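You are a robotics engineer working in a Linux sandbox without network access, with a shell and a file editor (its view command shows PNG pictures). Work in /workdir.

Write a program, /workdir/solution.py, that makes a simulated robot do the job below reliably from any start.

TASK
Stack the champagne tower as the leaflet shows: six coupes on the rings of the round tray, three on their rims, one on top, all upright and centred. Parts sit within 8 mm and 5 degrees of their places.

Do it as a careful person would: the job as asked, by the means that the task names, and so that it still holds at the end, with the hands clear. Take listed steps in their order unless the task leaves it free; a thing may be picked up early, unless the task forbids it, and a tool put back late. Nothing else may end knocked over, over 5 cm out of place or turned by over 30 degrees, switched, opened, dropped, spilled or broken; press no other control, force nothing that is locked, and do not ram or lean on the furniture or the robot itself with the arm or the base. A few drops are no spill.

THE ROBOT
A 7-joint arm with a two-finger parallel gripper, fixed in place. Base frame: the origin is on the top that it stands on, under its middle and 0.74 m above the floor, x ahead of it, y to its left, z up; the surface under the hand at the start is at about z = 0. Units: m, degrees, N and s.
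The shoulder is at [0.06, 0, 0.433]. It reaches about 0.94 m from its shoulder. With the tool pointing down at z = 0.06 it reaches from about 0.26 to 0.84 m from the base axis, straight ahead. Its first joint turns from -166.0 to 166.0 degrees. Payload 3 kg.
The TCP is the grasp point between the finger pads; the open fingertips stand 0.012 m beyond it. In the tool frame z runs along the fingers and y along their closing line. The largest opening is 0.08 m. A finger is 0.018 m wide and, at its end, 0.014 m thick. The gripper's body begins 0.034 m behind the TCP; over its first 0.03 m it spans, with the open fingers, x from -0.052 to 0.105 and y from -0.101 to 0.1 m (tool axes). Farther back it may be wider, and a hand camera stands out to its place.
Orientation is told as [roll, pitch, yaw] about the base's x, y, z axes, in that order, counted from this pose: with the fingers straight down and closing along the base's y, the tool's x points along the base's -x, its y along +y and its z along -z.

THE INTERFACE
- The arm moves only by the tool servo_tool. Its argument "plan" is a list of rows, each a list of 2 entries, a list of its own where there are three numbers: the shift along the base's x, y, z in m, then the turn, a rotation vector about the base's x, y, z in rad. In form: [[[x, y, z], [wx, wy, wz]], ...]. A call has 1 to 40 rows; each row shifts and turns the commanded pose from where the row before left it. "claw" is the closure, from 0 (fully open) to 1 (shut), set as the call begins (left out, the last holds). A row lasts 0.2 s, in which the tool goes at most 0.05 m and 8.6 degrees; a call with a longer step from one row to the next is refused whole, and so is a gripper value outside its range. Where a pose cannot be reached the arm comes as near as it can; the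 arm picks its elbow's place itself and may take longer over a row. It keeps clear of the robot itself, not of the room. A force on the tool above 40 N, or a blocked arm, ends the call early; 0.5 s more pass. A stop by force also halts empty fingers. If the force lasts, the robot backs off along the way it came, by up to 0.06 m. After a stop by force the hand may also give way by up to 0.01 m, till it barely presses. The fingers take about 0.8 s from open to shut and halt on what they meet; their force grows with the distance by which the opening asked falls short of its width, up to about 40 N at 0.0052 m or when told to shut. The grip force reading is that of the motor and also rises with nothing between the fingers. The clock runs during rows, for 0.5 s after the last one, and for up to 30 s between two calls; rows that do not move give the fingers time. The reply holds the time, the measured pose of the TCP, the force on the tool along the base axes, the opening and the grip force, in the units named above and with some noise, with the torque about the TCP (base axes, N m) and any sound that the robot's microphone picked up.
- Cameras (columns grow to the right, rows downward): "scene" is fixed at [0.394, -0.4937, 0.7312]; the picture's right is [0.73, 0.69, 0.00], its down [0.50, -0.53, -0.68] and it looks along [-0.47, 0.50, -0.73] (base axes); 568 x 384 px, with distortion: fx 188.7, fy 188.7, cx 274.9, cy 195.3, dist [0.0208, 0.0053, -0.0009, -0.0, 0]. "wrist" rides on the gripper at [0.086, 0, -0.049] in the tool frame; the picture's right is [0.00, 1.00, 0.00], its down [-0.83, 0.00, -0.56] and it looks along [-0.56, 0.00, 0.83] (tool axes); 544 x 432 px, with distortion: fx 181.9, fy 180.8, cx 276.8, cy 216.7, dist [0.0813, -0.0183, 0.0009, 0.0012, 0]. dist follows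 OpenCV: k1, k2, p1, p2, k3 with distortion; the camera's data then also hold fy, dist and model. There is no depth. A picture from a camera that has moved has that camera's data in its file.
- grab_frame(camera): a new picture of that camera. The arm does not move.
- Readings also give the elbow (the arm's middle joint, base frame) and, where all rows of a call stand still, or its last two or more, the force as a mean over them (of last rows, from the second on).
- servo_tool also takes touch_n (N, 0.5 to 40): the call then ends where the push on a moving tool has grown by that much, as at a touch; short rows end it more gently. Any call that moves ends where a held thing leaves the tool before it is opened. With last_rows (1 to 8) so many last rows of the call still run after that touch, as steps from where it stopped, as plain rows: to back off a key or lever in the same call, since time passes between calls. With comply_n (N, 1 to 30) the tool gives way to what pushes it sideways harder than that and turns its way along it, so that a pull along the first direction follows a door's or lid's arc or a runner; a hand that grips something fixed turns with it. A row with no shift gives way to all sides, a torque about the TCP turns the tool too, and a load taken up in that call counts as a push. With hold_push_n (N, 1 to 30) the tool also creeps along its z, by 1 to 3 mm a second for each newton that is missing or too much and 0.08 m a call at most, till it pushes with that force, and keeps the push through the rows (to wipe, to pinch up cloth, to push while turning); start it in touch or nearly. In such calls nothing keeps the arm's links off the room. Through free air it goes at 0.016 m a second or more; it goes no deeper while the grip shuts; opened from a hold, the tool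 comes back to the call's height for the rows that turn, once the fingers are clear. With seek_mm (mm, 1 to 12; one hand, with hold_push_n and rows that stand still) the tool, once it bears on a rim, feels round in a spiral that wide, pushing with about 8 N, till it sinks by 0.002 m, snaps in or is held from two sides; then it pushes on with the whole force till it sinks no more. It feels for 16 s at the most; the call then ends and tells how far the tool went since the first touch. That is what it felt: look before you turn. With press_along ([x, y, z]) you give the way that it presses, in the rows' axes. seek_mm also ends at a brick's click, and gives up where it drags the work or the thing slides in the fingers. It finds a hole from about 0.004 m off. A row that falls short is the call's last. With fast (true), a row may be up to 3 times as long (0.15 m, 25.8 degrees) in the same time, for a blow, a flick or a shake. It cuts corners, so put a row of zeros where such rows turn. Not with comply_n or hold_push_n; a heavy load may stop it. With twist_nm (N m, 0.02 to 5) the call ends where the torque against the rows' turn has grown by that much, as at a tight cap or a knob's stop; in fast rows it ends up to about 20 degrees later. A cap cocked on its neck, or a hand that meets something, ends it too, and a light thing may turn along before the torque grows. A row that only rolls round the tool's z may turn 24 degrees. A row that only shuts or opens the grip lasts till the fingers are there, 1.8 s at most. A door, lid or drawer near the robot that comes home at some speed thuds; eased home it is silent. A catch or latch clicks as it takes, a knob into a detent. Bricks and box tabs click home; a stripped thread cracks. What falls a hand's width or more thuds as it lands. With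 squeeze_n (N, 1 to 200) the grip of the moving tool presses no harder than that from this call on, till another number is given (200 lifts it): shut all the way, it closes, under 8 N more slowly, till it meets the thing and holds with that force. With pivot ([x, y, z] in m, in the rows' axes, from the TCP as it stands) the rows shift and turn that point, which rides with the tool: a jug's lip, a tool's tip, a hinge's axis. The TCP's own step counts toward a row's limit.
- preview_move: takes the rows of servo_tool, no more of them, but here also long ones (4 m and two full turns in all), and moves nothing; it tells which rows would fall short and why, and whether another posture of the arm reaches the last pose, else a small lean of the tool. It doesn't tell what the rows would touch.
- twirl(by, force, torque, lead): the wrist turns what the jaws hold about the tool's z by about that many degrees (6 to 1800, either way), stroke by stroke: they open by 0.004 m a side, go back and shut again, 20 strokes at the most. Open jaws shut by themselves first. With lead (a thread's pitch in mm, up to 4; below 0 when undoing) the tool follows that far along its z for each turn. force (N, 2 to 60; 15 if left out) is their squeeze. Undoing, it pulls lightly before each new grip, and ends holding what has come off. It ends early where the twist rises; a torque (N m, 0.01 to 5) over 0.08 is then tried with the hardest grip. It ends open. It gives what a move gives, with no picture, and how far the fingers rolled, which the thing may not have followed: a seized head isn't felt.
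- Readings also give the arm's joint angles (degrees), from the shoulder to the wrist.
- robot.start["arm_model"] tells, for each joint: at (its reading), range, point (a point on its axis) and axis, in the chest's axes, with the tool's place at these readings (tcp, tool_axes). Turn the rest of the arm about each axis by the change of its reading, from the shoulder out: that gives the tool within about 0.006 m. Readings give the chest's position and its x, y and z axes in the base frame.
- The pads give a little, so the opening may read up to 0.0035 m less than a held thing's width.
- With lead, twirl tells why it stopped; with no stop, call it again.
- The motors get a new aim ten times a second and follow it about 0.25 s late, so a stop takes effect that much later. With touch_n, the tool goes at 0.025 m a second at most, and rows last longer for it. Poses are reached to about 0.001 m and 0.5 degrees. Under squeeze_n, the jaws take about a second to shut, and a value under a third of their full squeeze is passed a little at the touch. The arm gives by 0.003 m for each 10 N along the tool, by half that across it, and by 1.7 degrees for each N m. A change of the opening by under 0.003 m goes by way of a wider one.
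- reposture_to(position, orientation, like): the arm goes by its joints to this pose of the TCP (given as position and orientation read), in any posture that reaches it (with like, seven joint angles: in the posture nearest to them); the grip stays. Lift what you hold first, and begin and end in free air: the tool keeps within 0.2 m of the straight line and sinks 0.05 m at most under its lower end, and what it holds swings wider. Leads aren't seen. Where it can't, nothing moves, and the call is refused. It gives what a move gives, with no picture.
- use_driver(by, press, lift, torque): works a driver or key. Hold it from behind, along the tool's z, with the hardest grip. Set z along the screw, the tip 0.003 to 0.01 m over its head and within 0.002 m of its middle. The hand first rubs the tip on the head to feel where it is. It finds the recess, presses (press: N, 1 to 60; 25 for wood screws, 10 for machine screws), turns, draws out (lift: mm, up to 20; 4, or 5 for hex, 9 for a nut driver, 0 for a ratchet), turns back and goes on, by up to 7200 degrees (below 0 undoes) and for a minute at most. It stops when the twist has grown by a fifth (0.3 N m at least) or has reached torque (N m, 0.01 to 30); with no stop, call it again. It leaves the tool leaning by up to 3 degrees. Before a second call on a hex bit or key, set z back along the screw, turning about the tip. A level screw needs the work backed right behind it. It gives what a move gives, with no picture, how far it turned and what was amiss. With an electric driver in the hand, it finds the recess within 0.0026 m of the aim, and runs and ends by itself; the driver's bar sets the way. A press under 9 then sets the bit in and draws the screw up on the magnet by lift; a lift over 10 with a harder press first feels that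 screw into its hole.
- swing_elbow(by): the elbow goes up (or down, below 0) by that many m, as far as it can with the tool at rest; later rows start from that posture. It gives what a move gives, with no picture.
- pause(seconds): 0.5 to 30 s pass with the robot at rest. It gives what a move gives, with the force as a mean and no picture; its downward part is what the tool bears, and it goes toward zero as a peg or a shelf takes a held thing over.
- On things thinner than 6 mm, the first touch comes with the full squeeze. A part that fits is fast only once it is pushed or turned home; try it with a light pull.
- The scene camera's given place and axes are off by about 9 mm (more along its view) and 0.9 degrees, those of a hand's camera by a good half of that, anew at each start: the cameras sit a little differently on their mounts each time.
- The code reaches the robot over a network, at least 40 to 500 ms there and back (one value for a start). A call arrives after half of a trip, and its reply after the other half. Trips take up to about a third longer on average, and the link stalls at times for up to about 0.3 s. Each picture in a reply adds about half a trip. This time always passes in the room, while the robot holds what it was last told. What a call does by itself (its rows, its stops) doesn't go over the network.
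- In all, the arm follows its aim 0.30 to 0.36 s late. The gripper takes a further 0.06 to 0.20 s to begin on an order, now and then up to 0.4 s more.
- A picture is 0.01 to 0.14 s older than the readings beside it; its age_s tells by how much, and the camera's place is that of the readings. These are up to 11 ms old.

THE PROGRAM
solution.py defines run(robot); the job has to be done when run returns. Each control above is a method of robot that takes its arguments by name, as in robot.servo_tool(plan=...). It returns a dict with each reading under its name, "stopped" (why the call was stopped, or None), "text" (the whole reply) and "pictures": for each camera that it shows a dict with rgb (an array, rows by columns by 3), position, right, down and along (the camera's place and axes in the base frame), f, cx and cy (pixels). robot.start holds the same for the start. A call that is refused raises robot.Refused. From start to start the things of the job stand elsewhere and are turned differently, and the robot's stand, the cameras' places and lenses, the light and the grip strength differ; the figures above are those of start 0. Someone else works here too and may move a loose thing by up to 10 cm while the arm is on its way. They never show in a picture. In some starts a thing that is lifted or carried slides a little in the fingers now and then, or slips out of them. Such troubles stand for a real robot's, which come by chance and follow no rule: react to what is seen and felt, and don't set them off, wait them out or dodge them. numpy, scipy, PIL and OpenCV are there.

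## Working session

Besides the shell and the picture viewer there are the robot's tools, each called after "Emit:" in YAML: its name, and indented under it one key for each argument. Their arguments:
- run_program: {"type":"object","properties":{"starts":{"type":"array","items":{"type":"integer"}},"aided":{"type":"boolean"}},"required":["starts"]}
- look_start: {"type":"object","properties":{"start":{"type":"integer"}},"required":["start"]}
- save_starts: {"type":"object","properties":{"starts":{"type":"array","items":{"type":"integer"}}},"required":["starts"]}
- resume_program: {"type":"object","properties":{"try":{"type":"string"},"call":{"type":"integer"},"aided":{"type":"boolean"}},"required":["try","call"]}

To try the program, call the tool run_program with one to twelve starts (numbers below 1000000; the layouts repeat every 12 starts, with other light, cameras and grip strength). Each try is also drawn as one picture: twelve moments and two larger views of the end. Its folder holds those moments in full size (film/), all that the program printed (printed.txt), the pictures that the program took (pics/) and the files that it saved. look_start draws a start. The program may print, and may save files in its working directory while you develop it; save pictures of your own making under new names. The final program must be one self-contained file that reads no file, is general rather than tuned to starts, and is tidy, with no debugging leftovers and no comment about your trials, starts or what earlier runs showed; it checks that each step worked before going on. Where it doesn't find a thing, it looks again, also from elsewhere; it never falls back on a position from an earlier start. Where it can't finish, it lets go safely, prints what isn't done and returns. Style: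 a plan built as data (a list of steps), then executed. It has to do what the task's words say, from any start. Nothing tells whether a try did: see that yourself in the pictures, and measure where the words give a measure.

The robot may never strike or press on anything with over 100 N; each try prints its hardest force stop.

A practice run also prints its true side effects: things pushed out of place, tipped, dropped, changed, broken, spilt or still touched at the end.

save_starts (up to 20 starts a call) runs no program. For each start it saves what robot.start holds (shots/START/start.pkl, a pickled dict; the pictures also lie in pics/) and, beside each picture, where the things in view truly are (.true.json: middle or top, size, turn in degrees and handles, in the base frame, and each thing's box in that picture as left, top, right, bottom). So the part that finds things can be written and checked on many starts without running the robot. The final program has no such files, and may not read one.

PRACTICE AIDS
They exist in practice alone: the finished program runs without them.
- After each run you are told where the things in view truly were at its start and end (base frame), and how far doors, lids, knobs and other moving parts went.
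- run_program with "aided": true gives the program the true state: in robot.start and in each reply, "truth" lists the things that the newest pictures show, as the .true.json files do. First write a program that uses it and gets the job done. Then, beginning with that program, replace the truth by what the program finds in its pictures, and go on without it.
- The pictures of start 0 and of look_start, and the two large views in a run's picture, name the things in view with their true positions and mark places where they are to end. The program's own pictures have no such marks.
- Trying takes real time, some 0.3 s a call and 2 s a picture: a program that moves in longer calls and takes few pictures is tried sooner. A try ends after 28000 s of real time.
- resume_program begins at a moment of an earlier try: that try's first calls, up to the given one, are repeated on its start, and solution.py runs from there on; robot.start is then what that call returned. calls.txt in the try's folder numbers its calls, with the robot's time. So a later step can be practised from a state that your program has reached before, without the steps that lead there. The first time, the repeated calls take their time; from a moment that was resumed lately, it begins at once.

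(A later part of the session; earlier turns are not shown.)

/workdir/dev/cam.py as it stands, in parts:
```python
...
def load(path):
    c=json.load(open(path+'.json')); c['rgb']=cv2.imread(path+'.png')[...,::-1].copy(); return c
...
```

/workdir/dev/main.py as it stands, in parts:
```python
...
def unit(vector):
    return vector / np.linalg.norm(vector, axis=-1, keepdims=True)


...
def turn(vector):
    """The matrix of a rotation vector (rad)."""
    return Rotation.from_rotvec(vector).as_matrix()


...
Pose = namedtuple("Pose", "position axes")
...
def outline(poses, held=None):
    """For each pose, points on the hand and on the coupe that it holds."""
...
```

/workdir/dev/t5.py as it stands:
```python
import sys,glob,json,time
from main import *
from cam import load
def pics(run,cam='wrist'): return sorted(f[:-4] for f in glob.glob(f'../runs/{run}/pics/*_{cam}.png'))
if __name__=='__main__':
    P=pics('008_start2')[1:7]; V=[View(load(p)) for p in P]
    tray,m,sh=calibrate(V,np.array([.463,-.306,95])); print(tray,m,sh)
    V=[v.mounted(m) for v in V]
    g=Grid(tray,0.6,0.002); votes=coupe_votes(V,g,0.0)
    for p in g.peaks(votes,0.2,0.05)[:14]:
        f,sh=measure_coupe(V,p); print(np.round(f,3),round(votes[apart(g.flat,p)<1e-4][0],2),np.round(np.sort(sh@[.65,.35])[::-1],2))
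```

View /workdir/runs/011_start0/film.png

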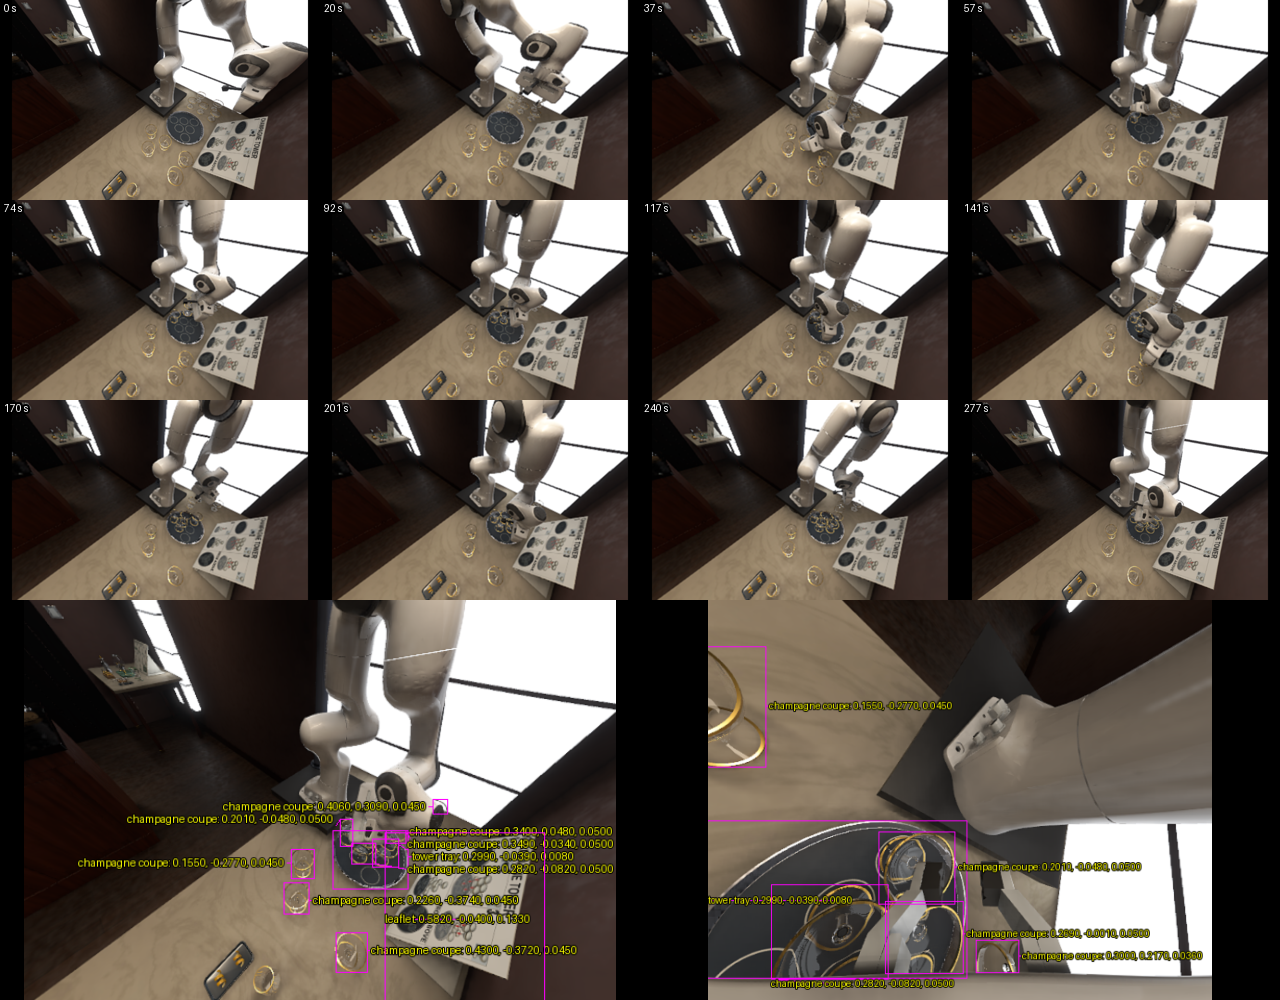

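```bash
cd /workdir; ls runs/011_start0 runs/011_start0/pics | head -20; head -3 runs/011_start0/calls.txt; sed -n '120,156p' runs/010_start0/calls.txt | tr '\n' ';'; echo; grep -E "^#(12[0-9]|13[0-9]|14[0-3]) " runs/010_start0/log.txt | cut -c1-200
```

```text
runs/011_start0:
calls.txt
film
film.png
pics
printed.txt
solution.py

runs/011_start0/pics:
188_wrist.json
188_wrist.png
1 0.2 s grab_frame
2 4.0 s servo_tool
3 4.2 s grab_frame
120 211.5 s preview_move;121 216.3 s servo_tool;122 216.6 s grab_frame;123 218.3 s servo_tool;124 219.6 s servo_tool;125 221.7 s servo_tool;126 224.2 s servo_tool;127 225.9 s servo_tool;128 226.2 s grab_frame;129 232.7 s servo_tool;130 232.9 s grab_frame;131 235.5 s servo_tool;132 235.8 s grab_frame;133 237.3 s servo_tool;134 238.7 s servo_tool;135 240.9 s servo_tool;136 241.1 s grab_frame;137 242.6 s servo_tool;138 243.9 s servo_tool;139 245.2 s servo_tool;140 248.4 s servo_tool;141 250.7 s servo_tool;142 252.8 s servo_tool;143 253.1 s grab_frame;144 257.5 s servo_tool;145 257.8 s grab_frame;146 261.1 s servo_tool;147 261.4 s grab_frame;148 264.6 s servo_tool;149 264.9 s grab_frame;150 268.2 s servo_tool;151 268.5 s grab_frame;152 272.4 s preview_move;153 278.4 s servo_tool;154 278.6 s grab_frame;155 280.4 s servo_tool;156 281.7 s servo_tool;
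#120 CHOOSE (0 2) 0 1.156 ([0.2496 0.3113 0. ] [ 0.3561 -0.1197 0.005 ] (-1 0) 307.5 255) [ 0.4 52.9 0.1 10. 0. -15.4] [ 0.3 -28.7 0.1 10. 0. 13.7] 0.205
#122  PIC wrist t 216.3 (0.2732 0.2805 0.1294) (10.1 -0.2 37.4) 0.0224 q (12 19 31 162 -4 0 9)
#122  TRUE (0.25 0.311 0.045) 0 (0 0.09)
#122 sight [0.2502 0.3117 0. ] [0.0007 0.0004 0. ] [[0.9167 0.6833]]
#126 pinch [-0. -0.0002 -0.0002] 0.005 39.4 (-0.4 -0.4 1.1)
#128  PIC wrist t 225.9 (0.2725 0.2831 0.115) (9.6 0.2 37.4) 0.005 q (19 22 25 161 -4 -2 9)
#128  TRUE (0.25 0.312 0.074) 0 (0.029 0.12)
#128 hold [0.2502 0.3124 0.0755] tilt 0.06177 rim [-0.0001 0.0373 0.0008] [ 0.0024 0.1666 -0.986 ] [0.8 1. ] 0.005
#130  PIC wrist t 232.7 (0.3482 -0.1555 0.2041) (9.5 0.4 -15.1) 0.0045 q (-69 -6 43 165 33 25 -42)
#130  TRUE (0.358 -0.119 0.156) 0 (0.111 0.201)
#130 hold [ 0.3585 -0.1186 0.157 ] tilt 0.3509 rim [-0.0005 0.0376 0.0084] [ 0.002 0.1686 -0.9857] [0.9 0.95] 0.0045
#132  PIC wrist t 235.5 (0.345 -0.1559 0.136) (9.5 0.4 -15.1) 0.0037 q (-66 14 33 165 9 6 -28)
#132  TRUE (0.355 -0.119 0.087) 1 (0.042 0.133)
#132 hold [ 0.3552 -0.119 0.088 ] tilt 0.7594 rim [-0.0009 0.0375 0.0093] [-0.0051 0.1705 -0.9853] [0.85 0.9667] 0.0037
#136  PIC wrist t 240.9 (0.3458 -0.1575 0.1105) (10.1 -0.1 -15.1) 0.0037 q (-61 20 27 163 7 1 -28)
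#136  TRUE (0.356 -0.12 0.062) 0 (0.017 0.107)
#136 hold [ 0.3562 -0.1204 0.0628] tilt 0.1681 rim [-0.0005 0.0374 0.0094] [-0.0033 0.1729 -0.9849] [0.85 0.8833] 0.0037
#140 touch stopped in row 12: the force on the tool changed by as much [-0. -0.0008 0.001 ] (-0.7 0.1 1.2) 0.0037
#143  PIC wrist t 252.8 (0.3458 -0.1577 0.144) (10.1 -0.1 -15.2) 0.0227 q (-72 12 39 165 12 8 -30)
#143  TRUE (0.356 -0.12 0.05) 0 (0.005 0.095)
#143 stand [ 0.3561 -0.1197 0.005 ] [ 0.0011 -0.0003 0. ] [[1. 0.6833]]
```

```bash
cd /workdir; cat > dev/slides.py <<'E'
import re,sys,glob,numpy as np
for d in sorted(sum((glob.glob(f'/workdir/runs/{a}_*') for a in sys.argv[1:]),[])):
    try: L=open(d+'/log.txt').read().split('\n')
    except FileNotFoundError: continue
    out=[];cur=None
    for l in L:
        if ' CHOOSE' in l:
            cur=[];out.append(cur); m=re.search(r'\((-?1) (\d+)\) [\d.]+ [\d.]+\).* ([\d.]+)$',l); cur.append('L%s h%.2f'%(m.group(2),float(m.group(3))))
        m=re.search(r' hold .*tilt ([\d.e-]+) rim \[(.*?)\].* ([\d.]+)$',l)
        if m and cur is not None:
            r=np.array(m.group(2).split(),float); cur.append('%.0f'%(r[2]*1000)+('(%.0f°)'%float(m.group(1)) if float(m.group(1))>2.5 else ''))
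        if 'SETBACK' in l and cur is not None: cur.append('!'+l.split('SETBACK')[1][:30])
    print(d.split('/')[-1],' | '.join(' '.join(c) for c in out))
E
python3 dev/slides.py 009 010
```

```text
009_start0 L32 h0.12 3 1 1 | L22 h0.12 3 4 4 | L12 h0.20 1 2 2 2 | L0 h0.12 2 2 2 | L12 h0.20 2 3 3 3 | L0 h0.20 0 0 0 1 | L32 h0.21 2 0 1 | L0 h0.25 1 1 1 1 | L0 h0.25 2 2 2 3 | L12 h0.30 2 2 2 ! stopped in row 9: the arm was ! stopped in row 5: the arm was ! stopped in row 5: the arm was ! stopped in row 3: the arm was ! stopped in row 5: the arm was
009_start2 L0 h0.12 0 1 0 | L0 h0.12 -0 0 0 | L0 h0.12 1 1 1 | L0 h0.20 2 2 2 2 | L0 h0.20 2 2 2 2 | L0 h0.20 2 1 1 1 ! stopped in row 9: the arm was ! stopped in row 9: the arm was ! stopped in row 9: the arm was ! stopped in row 9: the arm was ! stopped in row 9: the arm was
009_start3 L0 h0.12 0 1 1 | L0 h0.20 8 8 9 9 | L0 h0.20 0 1 0 0 | L0 h0.20 1 1 1 1 | L0 h0.20 -0 0 0 1 | L0 h0.20 0 0 0 1 | L0 h0.20 10 11 11 | L22 h0.25 4 4 4 4 | L22 h0.30 4 5 5 5 | L22 h0.30 2 3 3 ! stopped in row 8: the arm was ! stopped in row 8: the arm was ! stopped in row 8: the arm was ! stopped in row 8: the arm was ! stopped in row 8: the arm was
010_start0 L32 h0.12 4 2 2 | L22 h0.20 3 3 4 3 | L12 h0.20 3 4(3°) 4 4 | L0 h0.20 3 2 2 2 | L12 h0.20 3 3 3 2 | L0 h0.20 1 8 9 9 | L32 h0.21 3(3°) 2 1 | L12 h0.25 3 3 3 3 | L0 h0.25 2 2 2 2 | L12 h0.30 1 2(4°) 2 ! the arm fell short (0.2547 -0 ! stopped in row 17: the arm wa ! stopped in row 18: the arm wa ! stopped in row 17: the arm wa ! stopped in row 16: the arm wa
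010_start2 L0 h0.12 2 2 2 | L0 h0.20 2 2 2 3 | L0 h0.12 2 2 2 | L0 h0.20 1 1 1 1 | L0 h0.20 2 2 2 2 | L0 h0.20 2 2 2 2 | L0 h0.20 1 2 2 | L0 h0.25 2 2 2 3 | L0 h0.30 2 2 2 2 | L0 h0.29 1 2 2 ! a coupe of the tower is off i
010_start3 L0 h0.12 1 1 1 | L0 h0.20 1 2 2 2 | L0 h0.20 3 3 3 3 | L0 h0.20 3 3 2 3 | L0 h0.20 -0 0 -0 0 | L0 h0.20 1 1 1 1 | L0 h0.20 2 2 2 | L22 h0.25 4 4(4°) 6 6 | L22 h0.30 4 4 4 4 | L22 h0.30 4 4 4 ! a coupe of the tower is off i ! no coupe for the next place i
010_start5 L0 h0.12 2 2 2 | L0 h0.20 1 1 1 1 | L0 h0.20 2 2 2 2 | L0 h0.20 2 2 2 2 | L0 h0.20 2 2 2 3 | L0 h0.20 0 0 0 0 | L0 h0.20 2 1 1 | L0 h0.25 2 2 2 2 | L22 h0.30 4 4 4 4 | L12 h0.30 2 3 3 ! a coupe of the tower is off i
```

```bash
cd /workdir
cat > solution.py <<'E'
import numpy as np
def run(robot):
    def show(tag,r): print(tag,r["position"],r["orientation"],[int(q) for q in r["joint angles"]],r["elbow"][2],r["stopped"],r["clock"])
    mv=lambda d,n: robot.servo_tool(plan=[[[x/n for x in d],[0,0,0]]]*n)
    show("mv",mv([-0.05,-0.1,0.03],4))
    show("down",robot.swing_elbow(by=-0.06))
    show("up",robot.swing_elbow(by=0.3))
    show("down",robot.swing_elbow(by=-0.06))
    r=mv([0,0,0.001],1); q=list(r["joint angles"]); q[0]=-6; q[2]=0; q[4]=0; q[6]=-6; q[1]=-20
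    show("repost",robot.reposture_to(position=r["position"],orientation=r["orientation"],like=q))
    show("down",robot.swing_elbow(by=-0.015))
    show("up",robot.swing_elbow(by=0.3))
    r=mv([0.05,0,-0.1],4); show("mv",r)
    show("up",robot.swing_elbow(by=0.3))
    show("down",robot.swing_elbow(by=-0.015))
    r=mv([0,0,0.1],3); show("mv",r)
    q=list(r["joint angles"]); q[0]=-6; q[2]=0; q[4]=0; q[6]=-6
    p=list(r["position"]); p[0]-=0.03
    show("repost",robot.reposture_to(position=p,orientation=r["orientation"],like=q))
    show("mv",mv([0,0,0.01],1))
E
```

```text
(no output)
```

Emit:
run_program:
  starts: [0]
  aided: true

```text
start 0: the program ran to its end; ended at 26 s after 14 calls; force stops 0; side effects: none; picture: runs/012_start0/film.png
truly, at the start (base frame, m): tower tray middle [0.299, -0.039, 0.008], turned -84.0 degrees; champagne coupe middle [0.226, 0.185, 0.045], turned -90.0 degrees; champagne coupe middle [0.326, 0.196, 0.045], turned -96.0 degrees; champagne coupe middle [0.43, 0.185, 0.045], turned -90.0 degrees; champagne coupe middle [0.25, 0.311, 0.045], turned -105.0 degrees; champagne coupe middle [0.406, 0.309, 0.045], turned -96.0 degrees; champagne coupe middle [0.155, -0.277, 0.045], turned -89.0 degrees; champagne coupe middle [0.279, -0.27, 0.045], turned -80.0 degrees; champagne coupe middle [0.43, -0.265, 0.045], turned -90.0 degrees; champagne coupe middle [0.226, -0.374, 0.045], turned -90.0 degrees; champagne coupe middle [0.43, -0.372, 0.045], turned -86.0 degrees; leaflet middle [0.582, -0.04, 0.133], turned -90.0 degrees
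truly, at the end (base frame, m): tower tray middle [0.299, -0.039, 0.008], turned -84.0 degrees; champagne coupe middle [0.226, 0.185, 0.045], turned -90.0 degrees; champagne coupe middle [0.326, 0.196, 0.045], turned -96.0 degrees; champagne coupe middle [0.43, 0.185, 0.045], turned -90.0 degrees; champagne coupe middle [0.25, 0.311, 0.045], turned -105.0 degrees; champagne coupe middle [0.406, 0.309, 0.045], turned -96.0 degrees; champagne coupe middle [0.155, -0.277, 0.045], turned -89.0 degrees; champagne coupe middle [0.279, -0.27, 0.045], turned -80.0 degrees; champagne coupe middle [0.43, -0.265, 0.045], turned -90.0 degrees; champagne coupe middle [0.226, -0.374, 0.045], turned -90.0 degrees; champagne coupe middle [0.43, -0.372, 0.045], turned -86.0 degrees; leaflet middle [0.582, -0.04, 0.133], turned -90.0 degrees
mv [0.4294, -0.0414, 0.3589] [0.1, -0.1, 0.1] [0, -25, -5, 156, -3, 49, -4] 0.7535 None 1.6
down [0.43, -0.0414, 0.359] [0.0, 0.0, 0.0] [48, -42, -55, 153, -39, 60, 23] 0.6959 None 3.8
up [0.4299, -0.0414, 0.3588] [0.0, 0.1, 0.0] [0, -25, -6, 156, -3, 49, -3] 0.7548 None 6.0
down [0.4301, -0.0417, 0.3592] [0.0, 0.0, 0.0] [49, -42, -55, 153, -39, 60, 24] 0.6991 None 8.2
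repost [0.4304, -0.0414, 0.3601] [0.1, 0.0, 0.0] [-17, -25, 10, 155, 6, 49, -11] 0.7548 None 12.3
down [0.4305, -0.0414, 0.3604] [0.1, 0.0, 0.0] [-38, -29, 33, 155, 20, 52, -22] 0.7421 None 14.0
up [0.4303, -0.0413, 0.3602] [0.0, 0.0, 0.0] [-30, -27, 24, 155, 14, 50, -17] 0.751 None 15.4
mv [0.4799, -0.0397, 0.2603] [0.0, 0.1, 0.0] [-34, -3, 29, 152, 3, 31, -8] 0.754 None 17.1
up [0.48, -0.0397, 0.2602] [0.1, 0.0, 0.0] [-34, -3, 29, 152, 3, 31, -8] 0.754 None 18.3
down [0.4801, -0.0398, 0.2602] [0.1, 0.0, 0.0] [-83, -15, 81, 150, 28, 35, -25] 0.7389 None 20.6
mv [0.4812, -0.0411, 0.3589] [0.0, -0.1, 0.0] [-66, -30, 59, 145, 32, 55, -30] 0.7271 None 22.1
repost [0.4511, -0.0413, 0.3588] [0.3, -0.2, -0.3] [-12, -21, 6, 152, 3, 48, -8] 0.758 None 24.7
mv [0.4517, -0.0404, 0.3695] [0.0, -0.2, 0.1] [-12, -22, 6, 151, 3, 50, -8] 0.7562 None 25.9
```

```bash
cd /workdir; for r in 002 003 004; do echo == $r; sed -n '/^def run/,$p' runs/${r}_start1/solution.py | cut -c1-170 | head -34; cut -c1-170 runs/${r}_start1/printed.txt | head -22; done
```

```text
== 002
== 003
def run(robot):
    a=Arm(robot)
    print([m for m in dir(robot) if not m.startswith('_')])
    t=time.time()
    r=a.go([0.45,-0.2,0.3],RM([0,0,0])); print(r['text'],time.time()-t)
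    r=a.snap(); print(r['text'],r.keys(),time.time()-t)
    a.go([0.47,-0.42,0.26],RM([0,-10,-90])); a.snap()
    a.go([0.47,-0.31,0.20],RM([0,25,0])); a.snap()
    g=np.array([0.555,-0.096,0])
    a.go(g+[-0.12,0,0.2],RM([0,-30,0]))
    a.go(g+[-0.06,0,0.08],RM([0,-30,0])); a.snap(); a.snap('scene')
    a.go(g+[-0.05,0,0.085],RM([0,-50,0])); a.snap()
    a.go(g+[-0.1,0,0.16],RM([0,0,0]))
    a.go(g+[0.0,0,0.13],RM([0,0,0])); a.snap()
    a.go(g+[0.08,0,0.13],RM([0,0,0])); a.snap()
    r=robot.preview_move(plan=[[[-0.45,0,0],[0,0,0]]]); print(r)
    r=robot.preview_move(plan=[[[-0.1,0,0],[0,0,0]]]); print(r)
    r=robot.pause(seconds=1.0); print(r)
['Refused', 'start']
go t 1.4 [0.4493, -0.1998, 0.2999] [0.0, 0.0, 0.0]  err [-0.7  0.2 -0.1] 0.00 F [0.1, 0.5, 0.0] T [0.02, 0.02, -0.04] w 0.0797 0.1 q [-26.5, -6.5, -0.7, 148.0, -0.1, 38.5
clock: 1.4
position: [0.4493, -0.1998, 0.2999]
orientation: [0.0, 0.0, 0.0]
ft_force: [0.1, 0.5, 0.0]
ft_torque: [0.02, 0.02, -0.04]
width: 0.0797
finger_force: 0.1
joint angles: [-26.5, -6.5, -0.7, 148.0, -0.1, 38.5, -27.1]
elbow: [0.1001, -0.0206, 0.7537]
joints allow a turn about the tool's z of: [150.0, -180.0]
chest position: [-0.0003, -0.0001, 0.433]
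chest axes: [[1.0, 0.0, 0.0], [0.0, 1.0, 0.0], [0.0, 0.0, 1.0]] 0.7679932117462158
taken dict_keys(['stopped', 'text', 'taken', 'truth', 'pictures']) 1.5717928409576416
go t 5.2 [0.471, -0.4203, 0.2596] [-0.3, -10.0, -89.9]  err [ 1.  -0.3 -0.4] 0.30 F [0.0, 0.2, -0.1] T [0.02, 0.03, 0.0] w 0.0797 0.1 q [-29.7, 18.6, -15.0, 124.4, -5.2, 
go t 9.2 [0.4698, -0.3089, 0.2002] [0.3, 25.0, -0.2]  err [-0.2  1.1  0.2] 0.43 F [0.9, 0.5, -0.4] T [0.0, -0.01, -0.04] w 0.0797 0.0 q [-35.1, 25.7, 2.0, 117.8, -16.3, 5
go t 12.7 [0.4347, -0.0971, 0.1993] [-0.3, -29.8, 0.1]  err [-0.3 -1.1 -0.7] 0.33 F [0.0, 0.4, -0.2] T [0.01, 0.03, 0.01] w 0.0797 0.0 q [-82.2, 27.6, 67.4, 169.3, 26.3, 
go t 13.9 [0.4454, -0.0981, 0.1816] [-0.1, -29.8, 0.1]  err [-49.6  -2.1 101.6] 0.22 F [-0.1, 0.6, -0.1] T [0.05, 0.02, -0.01] w 0.0797 0.0 q [-58.4, 22.1, 38.9, 167.7, 3
go t 15.3 [0.4462, -0.0983, 0.1805] [-0.1, -29.7, 0.1]  err [-58.8  -2.3  95.5] 20.30 F [1.0, -0.2, -0.5] T [0.0, 0.04, 0.01] w 0.0797 0.1 q [-56.1, 21.8, 36.2, 167.5, 1.
go t 17.6 [0.4551, -0.0945, 0.1603] [0.3, -0.1, 0.1]  err [0.1 1.5 0.3] 0.33 F [-0.3, -0.2, -0.5] T [0.01, -0.01, 0.02] w 0.0797 0.0 q [-4.9, 13.0, -6.9, 153.9, 8.0, 13.2
go t 19.5 [0.5553, -0.0953, 0.1307] [-0.2, 0.1, 0.2]  err [0.3 0.7 0.7] 0.30 F [-0.6, -0.5, -0.3] T [-0.01, 0.03, 0.02] w 0.0797 0.1 q [-3.8, 27.4, -5.9, 134.4, 7.9, 18.6
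== 004
def run(robot):
    a=Arm(robot)
    g=np.array([0.555,-0.096,0])
    a.go(g+[0,0.039,0.2],RM([0,0,0]),claw=0.7)
    for z,yaw,psi,sq in [(0.09,0,0,200),(0.085,0,0,200),(0.081,0,0,200),(0.094,0,0,200),(0.088,8,0,200),(0.088,16,0,200),(0.088,0,20,200),(0.089,0,35,200),(0.088,0,0,15)]
        print('=====',z,yaw,psi,sq)
        R=RM([0,psi,yaw]); u=R[:,1]
        p=g+0.039*u+[0,0,z]
        a.go(p+[0,0,0.04],R,claw=0.7)
        a.go(p,R,step=0.01,touch_n=4)
        a.hold(8,claw=1.0,squeeze_n=sq)
        r=a.snap(); print('  gripped',near(r,g))
        a.go(p+[0,0,0.04],R,step=0.01,still=4); print(a.last.get('mean force'))
        r=a.snap(); print('  lifted',near(r,g))
        a.go(p+[0,0,-0.003],R,step=0.004,touch_n=2,still=0); print(a.last['text'][:200].split('\n')[0])
        a.hold(5,claw=0.7)
        a.go(p+[0,0,0.04],R,step=0.02)
        r=a.snap(); t=near(r,g); print('  down',t)
        g=np.array(t['centre'][:2]+[0])
go t 1.9 [0.5545, -0.0554, 0.1997] [0.0, 0.0, -0.1]  err [-0.5  1.6 -0.3] 0.10 F [0.1, 0.5, 0.0] T [0.02, 0.02, -0.04] w 0.0235 0.0 q [-13.7, 16.0, 6.8, 137.8, -4.2, 26.4
===== 0.09 0 0 200
go t 3.3 [0.5551, -0.0582, 0.1307] [0.0, 0.0, -0.1]  err [ 0.1 -1.2  0.7] 0.10 F [-0.9, -0.3, 0.7] T [-0.03, -0.01, -0.03] w 0.0235 0.1 q [-12.3, 26.7, 4.6, 135.7, -6.6, 
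go t 5.9 [0.5558, -0.0578, 0.0905] [0.0, 0.0, -0.1]  err [ 0.8 -0.8  0.5] 0.10 F [-0.1, -0.4, 0.4] T [0.0, -0.03, 0.03] w 0.0235 0.0 q [-11.1, 33.3, 3.2, 133.3, -7.5, 13.
hold t 8.8 [0.5563, -0.0588, 0.0922] [-0.7, -0.1, 0.3]  F [-1.0, 0.0, 4.8] T [-0.44, 0.03, -0.06] w 0.0044 35.1 q [-10.1, 33.1, 2.3, 133.4, -8.1, 13.5, -0.6] None []
  gripped {'name': 'champagne coupe', 'centre': [0.556, -0.094, 0.046], 'size': [0.081, 0.079, 0.09], 'yaw': -155.0, 'tilt': 2, 'foot_top_z': [-0.001, 0.092]}
go t 11.4 [0.554, -0.0566, 0.1274] [0.8, -0.1, -0.1]  err [-1.   0.4 -2.6] 0.81 F [0.2, 0.7, -0.7] T [0.05, 0.01, -0.02] w 0.0033 34.8 q [-13.3, 27.2, 5.5, 135.7, -5.7, 1
[-0.04, 0.04, -0.78]
  lifted {'name': 'champagne coupe', 'centre': [0.554, -0.085, 0.076], 'size': [0.081, 0.079, 0.09], 'yaw': -156.0, 'tilt': 11, 'foot_top_z': [0.022, 0.129]}
go t 14.1 [0.5551, -0.0564, 0.1007] [0.3, 0.1, -0.2]  err [ 0.1  0.6 13.7] 0.37 F [0.1, 0.2, 0.1] T [-0.05, -0.04, 0.01] w 0.0033 35.5 q [-11.6, 31.6, 3.8, 134.0, -6.9, 1
clock: 14.1
hold t 16.1 [0.5551, -0.0563, 0.1007] [0.2, 0.1, -0.1]  F [-0.3, -0.2, -0.1] T [-0.01, 0.0, 0.03] w 0.0245 0.3 q [-11.5, 31.6, 3.7, 134.0, -6.9, 14.7, -1.4] None []
go t 17.5 [0.5548, -0.0571, 0.1308] [0.2, 0.1, -0.1]  err [-0.2 -0.1  0.8] 0.25 F [-0.1, -0.2, 0.1] T [-0.01, -0.01, -0.01] w 0.0245 0.1 q [-12.3, 26.7, 4.7, 135.6, -6.1,
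  down {'name': 'champagne coupe', 'centre': [0.554, -0.078, 0.045], 'size': [0.081, 0.079, 0.09], 'yaw': -155.0, 'tilt': 0, 'foot_top_z': [0.0, 0.09]}
===== 0.085 0 0 200
go t 18.9 [0.5535, -0.0385, 0.1249] [-0.3, 0.0, 0.2]  err [-0.5  0.5 -0.1] 0.36 F [-0.3, -0.2, 0.7] T [0.02, 0.01, 0.0] w 0.0245 0.2 q [-9.3, 27.3, 3.8, 136.1, -7.2, 16.7
go t 21.5 [0.5539, -0.0392, 0.0853] [-0.3, 0.0, 0.2]  err [-0.1 -0.2  0.3] 0.36 F [-1.0, 0.0, 0.3] T [-0.03, 0.02, 0.0] w 0.0245 0.1 q [-8.3, 33.9, 2.5, 133.7, -7.9, 12.5
hold t 24.1 [0.5552, -0.0403, 0.0875] [-0.8, -0.2, -0.1]  F [0.1, -1.1, 5.6] T [-0.56, 0.0, -0.03] w 0.0047 34.8 q [-7.5, 33.6, 1.8, 133.7, -8.1, 12.6, 2.0] None []
  gripped {'name': 'champagne coupe', 'centre': [0.555, -0.075, 0.046], 'size': [0.081, 0.079, 0.09], 'yaw': -154.0, 'tilt': 2, 'foot_top_z': [-0.001, 0.092]}
go t 26.7 [0.5533, -0.0383, 0.122] [0.7, 0.0, 0.1]  err [-0.7  0.7 -3. ] 0.71 F [-0.5, 0.8, -0.7] T [0.02, 0.02, 0.03] w 0.0035 34.9 q [-11.0, 27.9, 5.3, 136.0, -6.1, 16.
[-0.06, 0.15, -0.95]
  lifted {'name': 'champagne coupe', 'centre': [0.553, -0.067, 0.075], 'size': [0.081, 0.079, 0.09], 'yaw': -155.0, 'tilt': 10, 'foot_top_z': [0.021, 0.129]}sed: can't read runs/002_start1/solution.py: No such file or directory
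cut: runs/002_start1/printed.txt: No such file or directory
```

```bash
cd /workdir; grep -E "=====|lifted|^hold.* 3[0-9]\.[0-9] q" runs/004_start1/printed.txt | sed -E "s/'name': 'champagne coupe', //; s/'size.*'tilt'/tilt/; s/ q \[.*//" | cut -c1-130; cd dev; cat > t9.py <<'E'
from t5 import *
P=pics('010_start5'); print(len(P))
im=[load(P[i])['rgb'] for i in (6,7,12,13)]
cv2.imwrite('a.png',np.vstack([np.hstack(im[:2]),np.hstack(im[2:])])[...,::-1])
E
python3 t9.py
```

```text
===== 0.09 0 0 200
hold t 8.8 [0.5563, -0.0588, 0.0922] [-0.7, -0.1, 0.3]  F [-1.0, 0.0, 4.8] T [-0.44, 0.03, -0.06] w 0.0044 35.1
  lifted {'centre': [0.554, -0.085, 0.076], tilt: 11, 'foot_top_z': [0.022, 0.129]}
===== 0.085 0 0 200
hold t 24.1 [0.5552, -0.0403, 0.0875] [-0.8, -0.2, -0.1]  F [0.1, -1.1, 5.6] T [-0.56, 0.0, -0.03] w 0.0047 34.8
  lifted {'centre': [0.553, -0.067, 0.075], tilt: 10, 'foot_top_z': [0.021, 0.129]}
===== 0.081 0 0 200
hold t 39.9 [0.5551, -0.0226, 0.0848] [-1.0, 0.0, -0.2]  F [0.0, -2.4, 6.8] T [-0.7, 0.03, -0.03] w 0.0067 34.8
  lifted {'centre': [0.552, -0.046, 0.072], tilt: 13, 'foot_top_z': [0.016, 0.128]}
===== 0.094 0 0 200
hold t 55.2 [0.5544, 0.003, 0.0949] [-0.1, -0.3, 0.2]  F [0.8, -0.4, 2.9] T [-0.26, -0.1, 0.07] w 0.004 35.2
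  lifted {'centre': [0.554, -0.025, 0.078], tilt: 10, 'foot_top_z': [0.025, 0.132]}
===== 0.088 8 0 200
hold t 70.8 [0.5493, 0.0196, 0.0907] [-0.5, -0.3, 7.8]  F [-0.1, -1.6, 3.4] T [-0.41, -0.01, -0.01] w 0.0056 35.0
  lifted {'centre': [0.552, -0.008, 0.076], tilt: 10, 'foot_top_z': [0.024, 0.129]}
===== 0.088 16 0 200
hold t 86.6 [0.5389, 0.0364, 0.0902] [-0.6, -0.3, 15.9]  F [-0.1, -1.3, 3.5] T [-0.39, -0.13, -0.06] w 0.0062 35.4
  lifted {'centre': [0.544, 0.009, 0.077], tilt: 10, 'foot_top_z': [0.025, 0.129]}
===== 0.088 0 20 200
hold t 103.0 [0.5449, 0.0536, 0.0898] [-0.6, 20.4, -0.2]  F [-0.1, -0.2, 4.0] T [-0.35, 0.05, -0.02] w 0.005 35.3
  lifted {'centre': [0.539, 0.028, 0.063], tilt: 11, 'foot_top_z': [0.009, 0.117]}
===== 0.089 0 35 200
hold t 118.2 [0.5395, 0.0744, 0.0895] [-0.7, 35.1, -0.7]  F [-1.1, -0.2, 3.5] T [-0.26, 0.05, -0.01] w 0.0052 34.7
  lifted {'centre': [0.535, 0.044, 0.078], tilt: 10, 'foot_top_z': [0.026, 0.13]}
===== 0.088 0 0 15
  lifted {'centre': [0.533, 0.063, 0.078], tilt: 11, 'foot_top_z': [0.025, 0.132]}
91
```

View /workdir/dev/a.png

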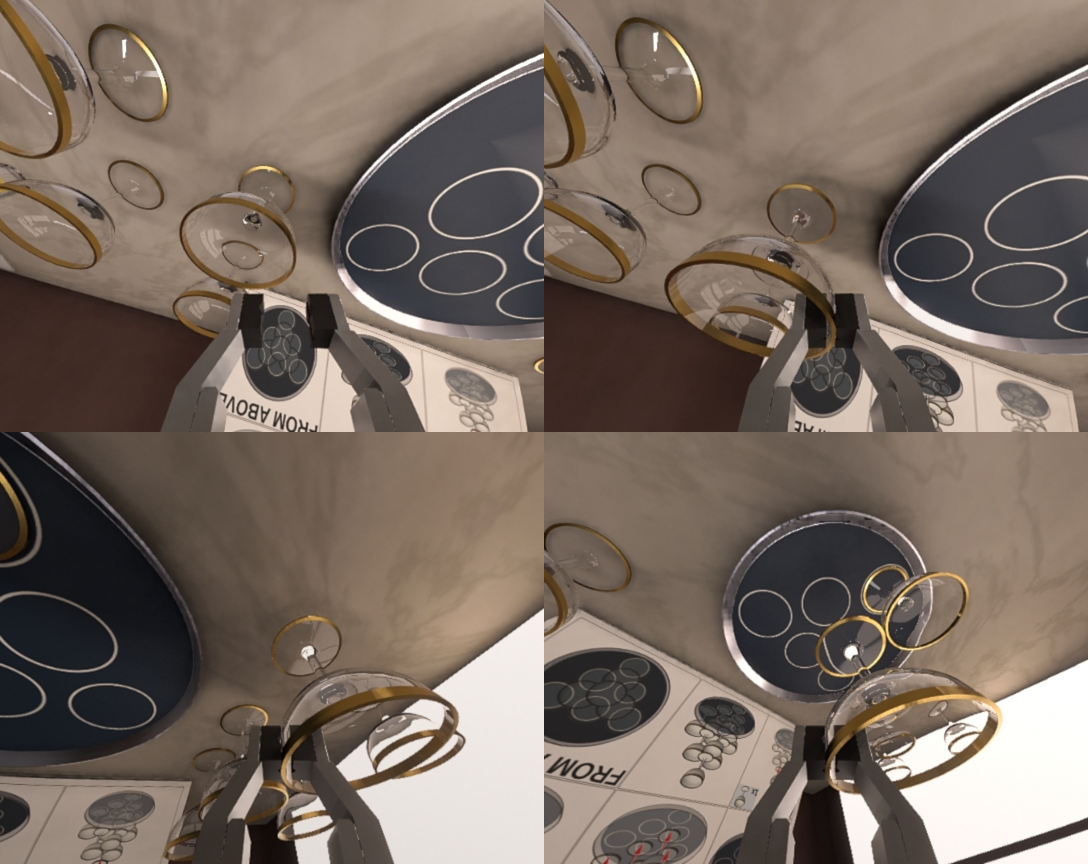

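```bash
cd /workdir/dev; cat > fk.py <<'E'
import pickle,numpy as np
from main import *
M=pickle.load(open('../shots/0/start.pkl','rb'))['arm_model']
def fk(q):
    J=M['joints'] if 'joints' in M else None
    R=np.eye(3);t=np.zeros(3);pts=[]
    for j,a in zip(J,q):
        p=R@np.array(j['point'])+t; ax=R@np.array(j['axis']); r=turn(np.radians(a-j['at'])*unit(ax)); pts.append(p+[0,0,.433])
        R=r@R; t=r@(t-p)+p
    return Pose(R@np.array(M['tcp'])+t+[0,0,.433],R@np.array(M['tool_axes']).T),pts
if __name__=='__main__':
    import re
    np.set_printoptions(precision=3,suppress=True)
    for l in open('../runs/010_start0/log.txt'):
        if 'leant' in l:
            q=np.array(re.findall(r'\(([^()]*)\)',l)[-1].split(),float); P,pts=fk(q)
            O=outline(Pose(P.position[None],P.axes[None]))[0]
            print(P.position,P.axes[:,2],'outline max y',O[:,1].max().round(3),O[O[:,1].argmax()],pts[4],pts[6])
E
python3 -c "
import pickle;M=pickle.load(open('../shots/0/start.pkl','rb'))['arm_model'];print(str(M)[:300])"; python3 fk.py
```

```text
{'at': [5.49, -12.29, 2.27, 148.76, 0.7, 43.52, 7.18], 'range': [[-164.0, 164.0], [-99.0, 99.0], [-164.0, 164.0], [6.0, 174.0], [-164.0, 164.0], [-33.0, 179.0], [-209.0, 119.0]], 'point': [[0.06, 0.0, 0.0], [0.06, 0.0, 0.0], [-0.007, -0.0064, 0.3088], [0.0729, 0.0045, 0.3263], [0.3945, 0.0461, 0.104Traceback (most recent call last):
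  File "/workdir/dev/fk.py", line 16, in <module>
    q=np.array(re.findall(r'\(([^()]*)\)',l)[-1].split(),float); P,pts=fk(q)
                                                                       ~~^^^
  File "/workdir/dev/fk.py", line 7, in fk
    for j,a in zip(J,q):
               ~~~^^^^^
TypeError: 'NoneType' object is not iterable
```

```bash
cd /workdir/dev; python3 - <<'E'
s=open('fk.py').read()
s=s.replace("J=M['joints'] if 'joints' in M else None","J=[dict(at=a,point=p,axis=x) for a,p,x in zip(M['at'],M['point'],M['axis'])]")
open('fk.py','w').write(s)
E
python3 fk.py
```

```text
[0.325 0.281 0.383] [-0.115 -0.389 -0.914] outline max y 0.435 [0.37  0.435 0.607] [0.352 0.281 0.606] [0.336 0.32  0.474]
[0.333 0.28  0.38 ] [-0.112 -0.393 -0.913] outline max y 0.434 [0.377 0.434 0.604] [0.347 0.281 0.604] [0.344 0.319 0.471]
[0.325 0.28  0.381] [-0.123 -0.388 -0.913] outline max y 0.433 [0.373 0.433 0.605] [0.337 0.281 0.606] [0.337 0.319 0.473]
[0.322 0.296 0.38 ] [-0.167 -0.379 -0.91 ] outline max y 0.446 [0.344 0.446 0.61 ] [0.367 0.293 0.601] [0.339 0.334 0.471]
```

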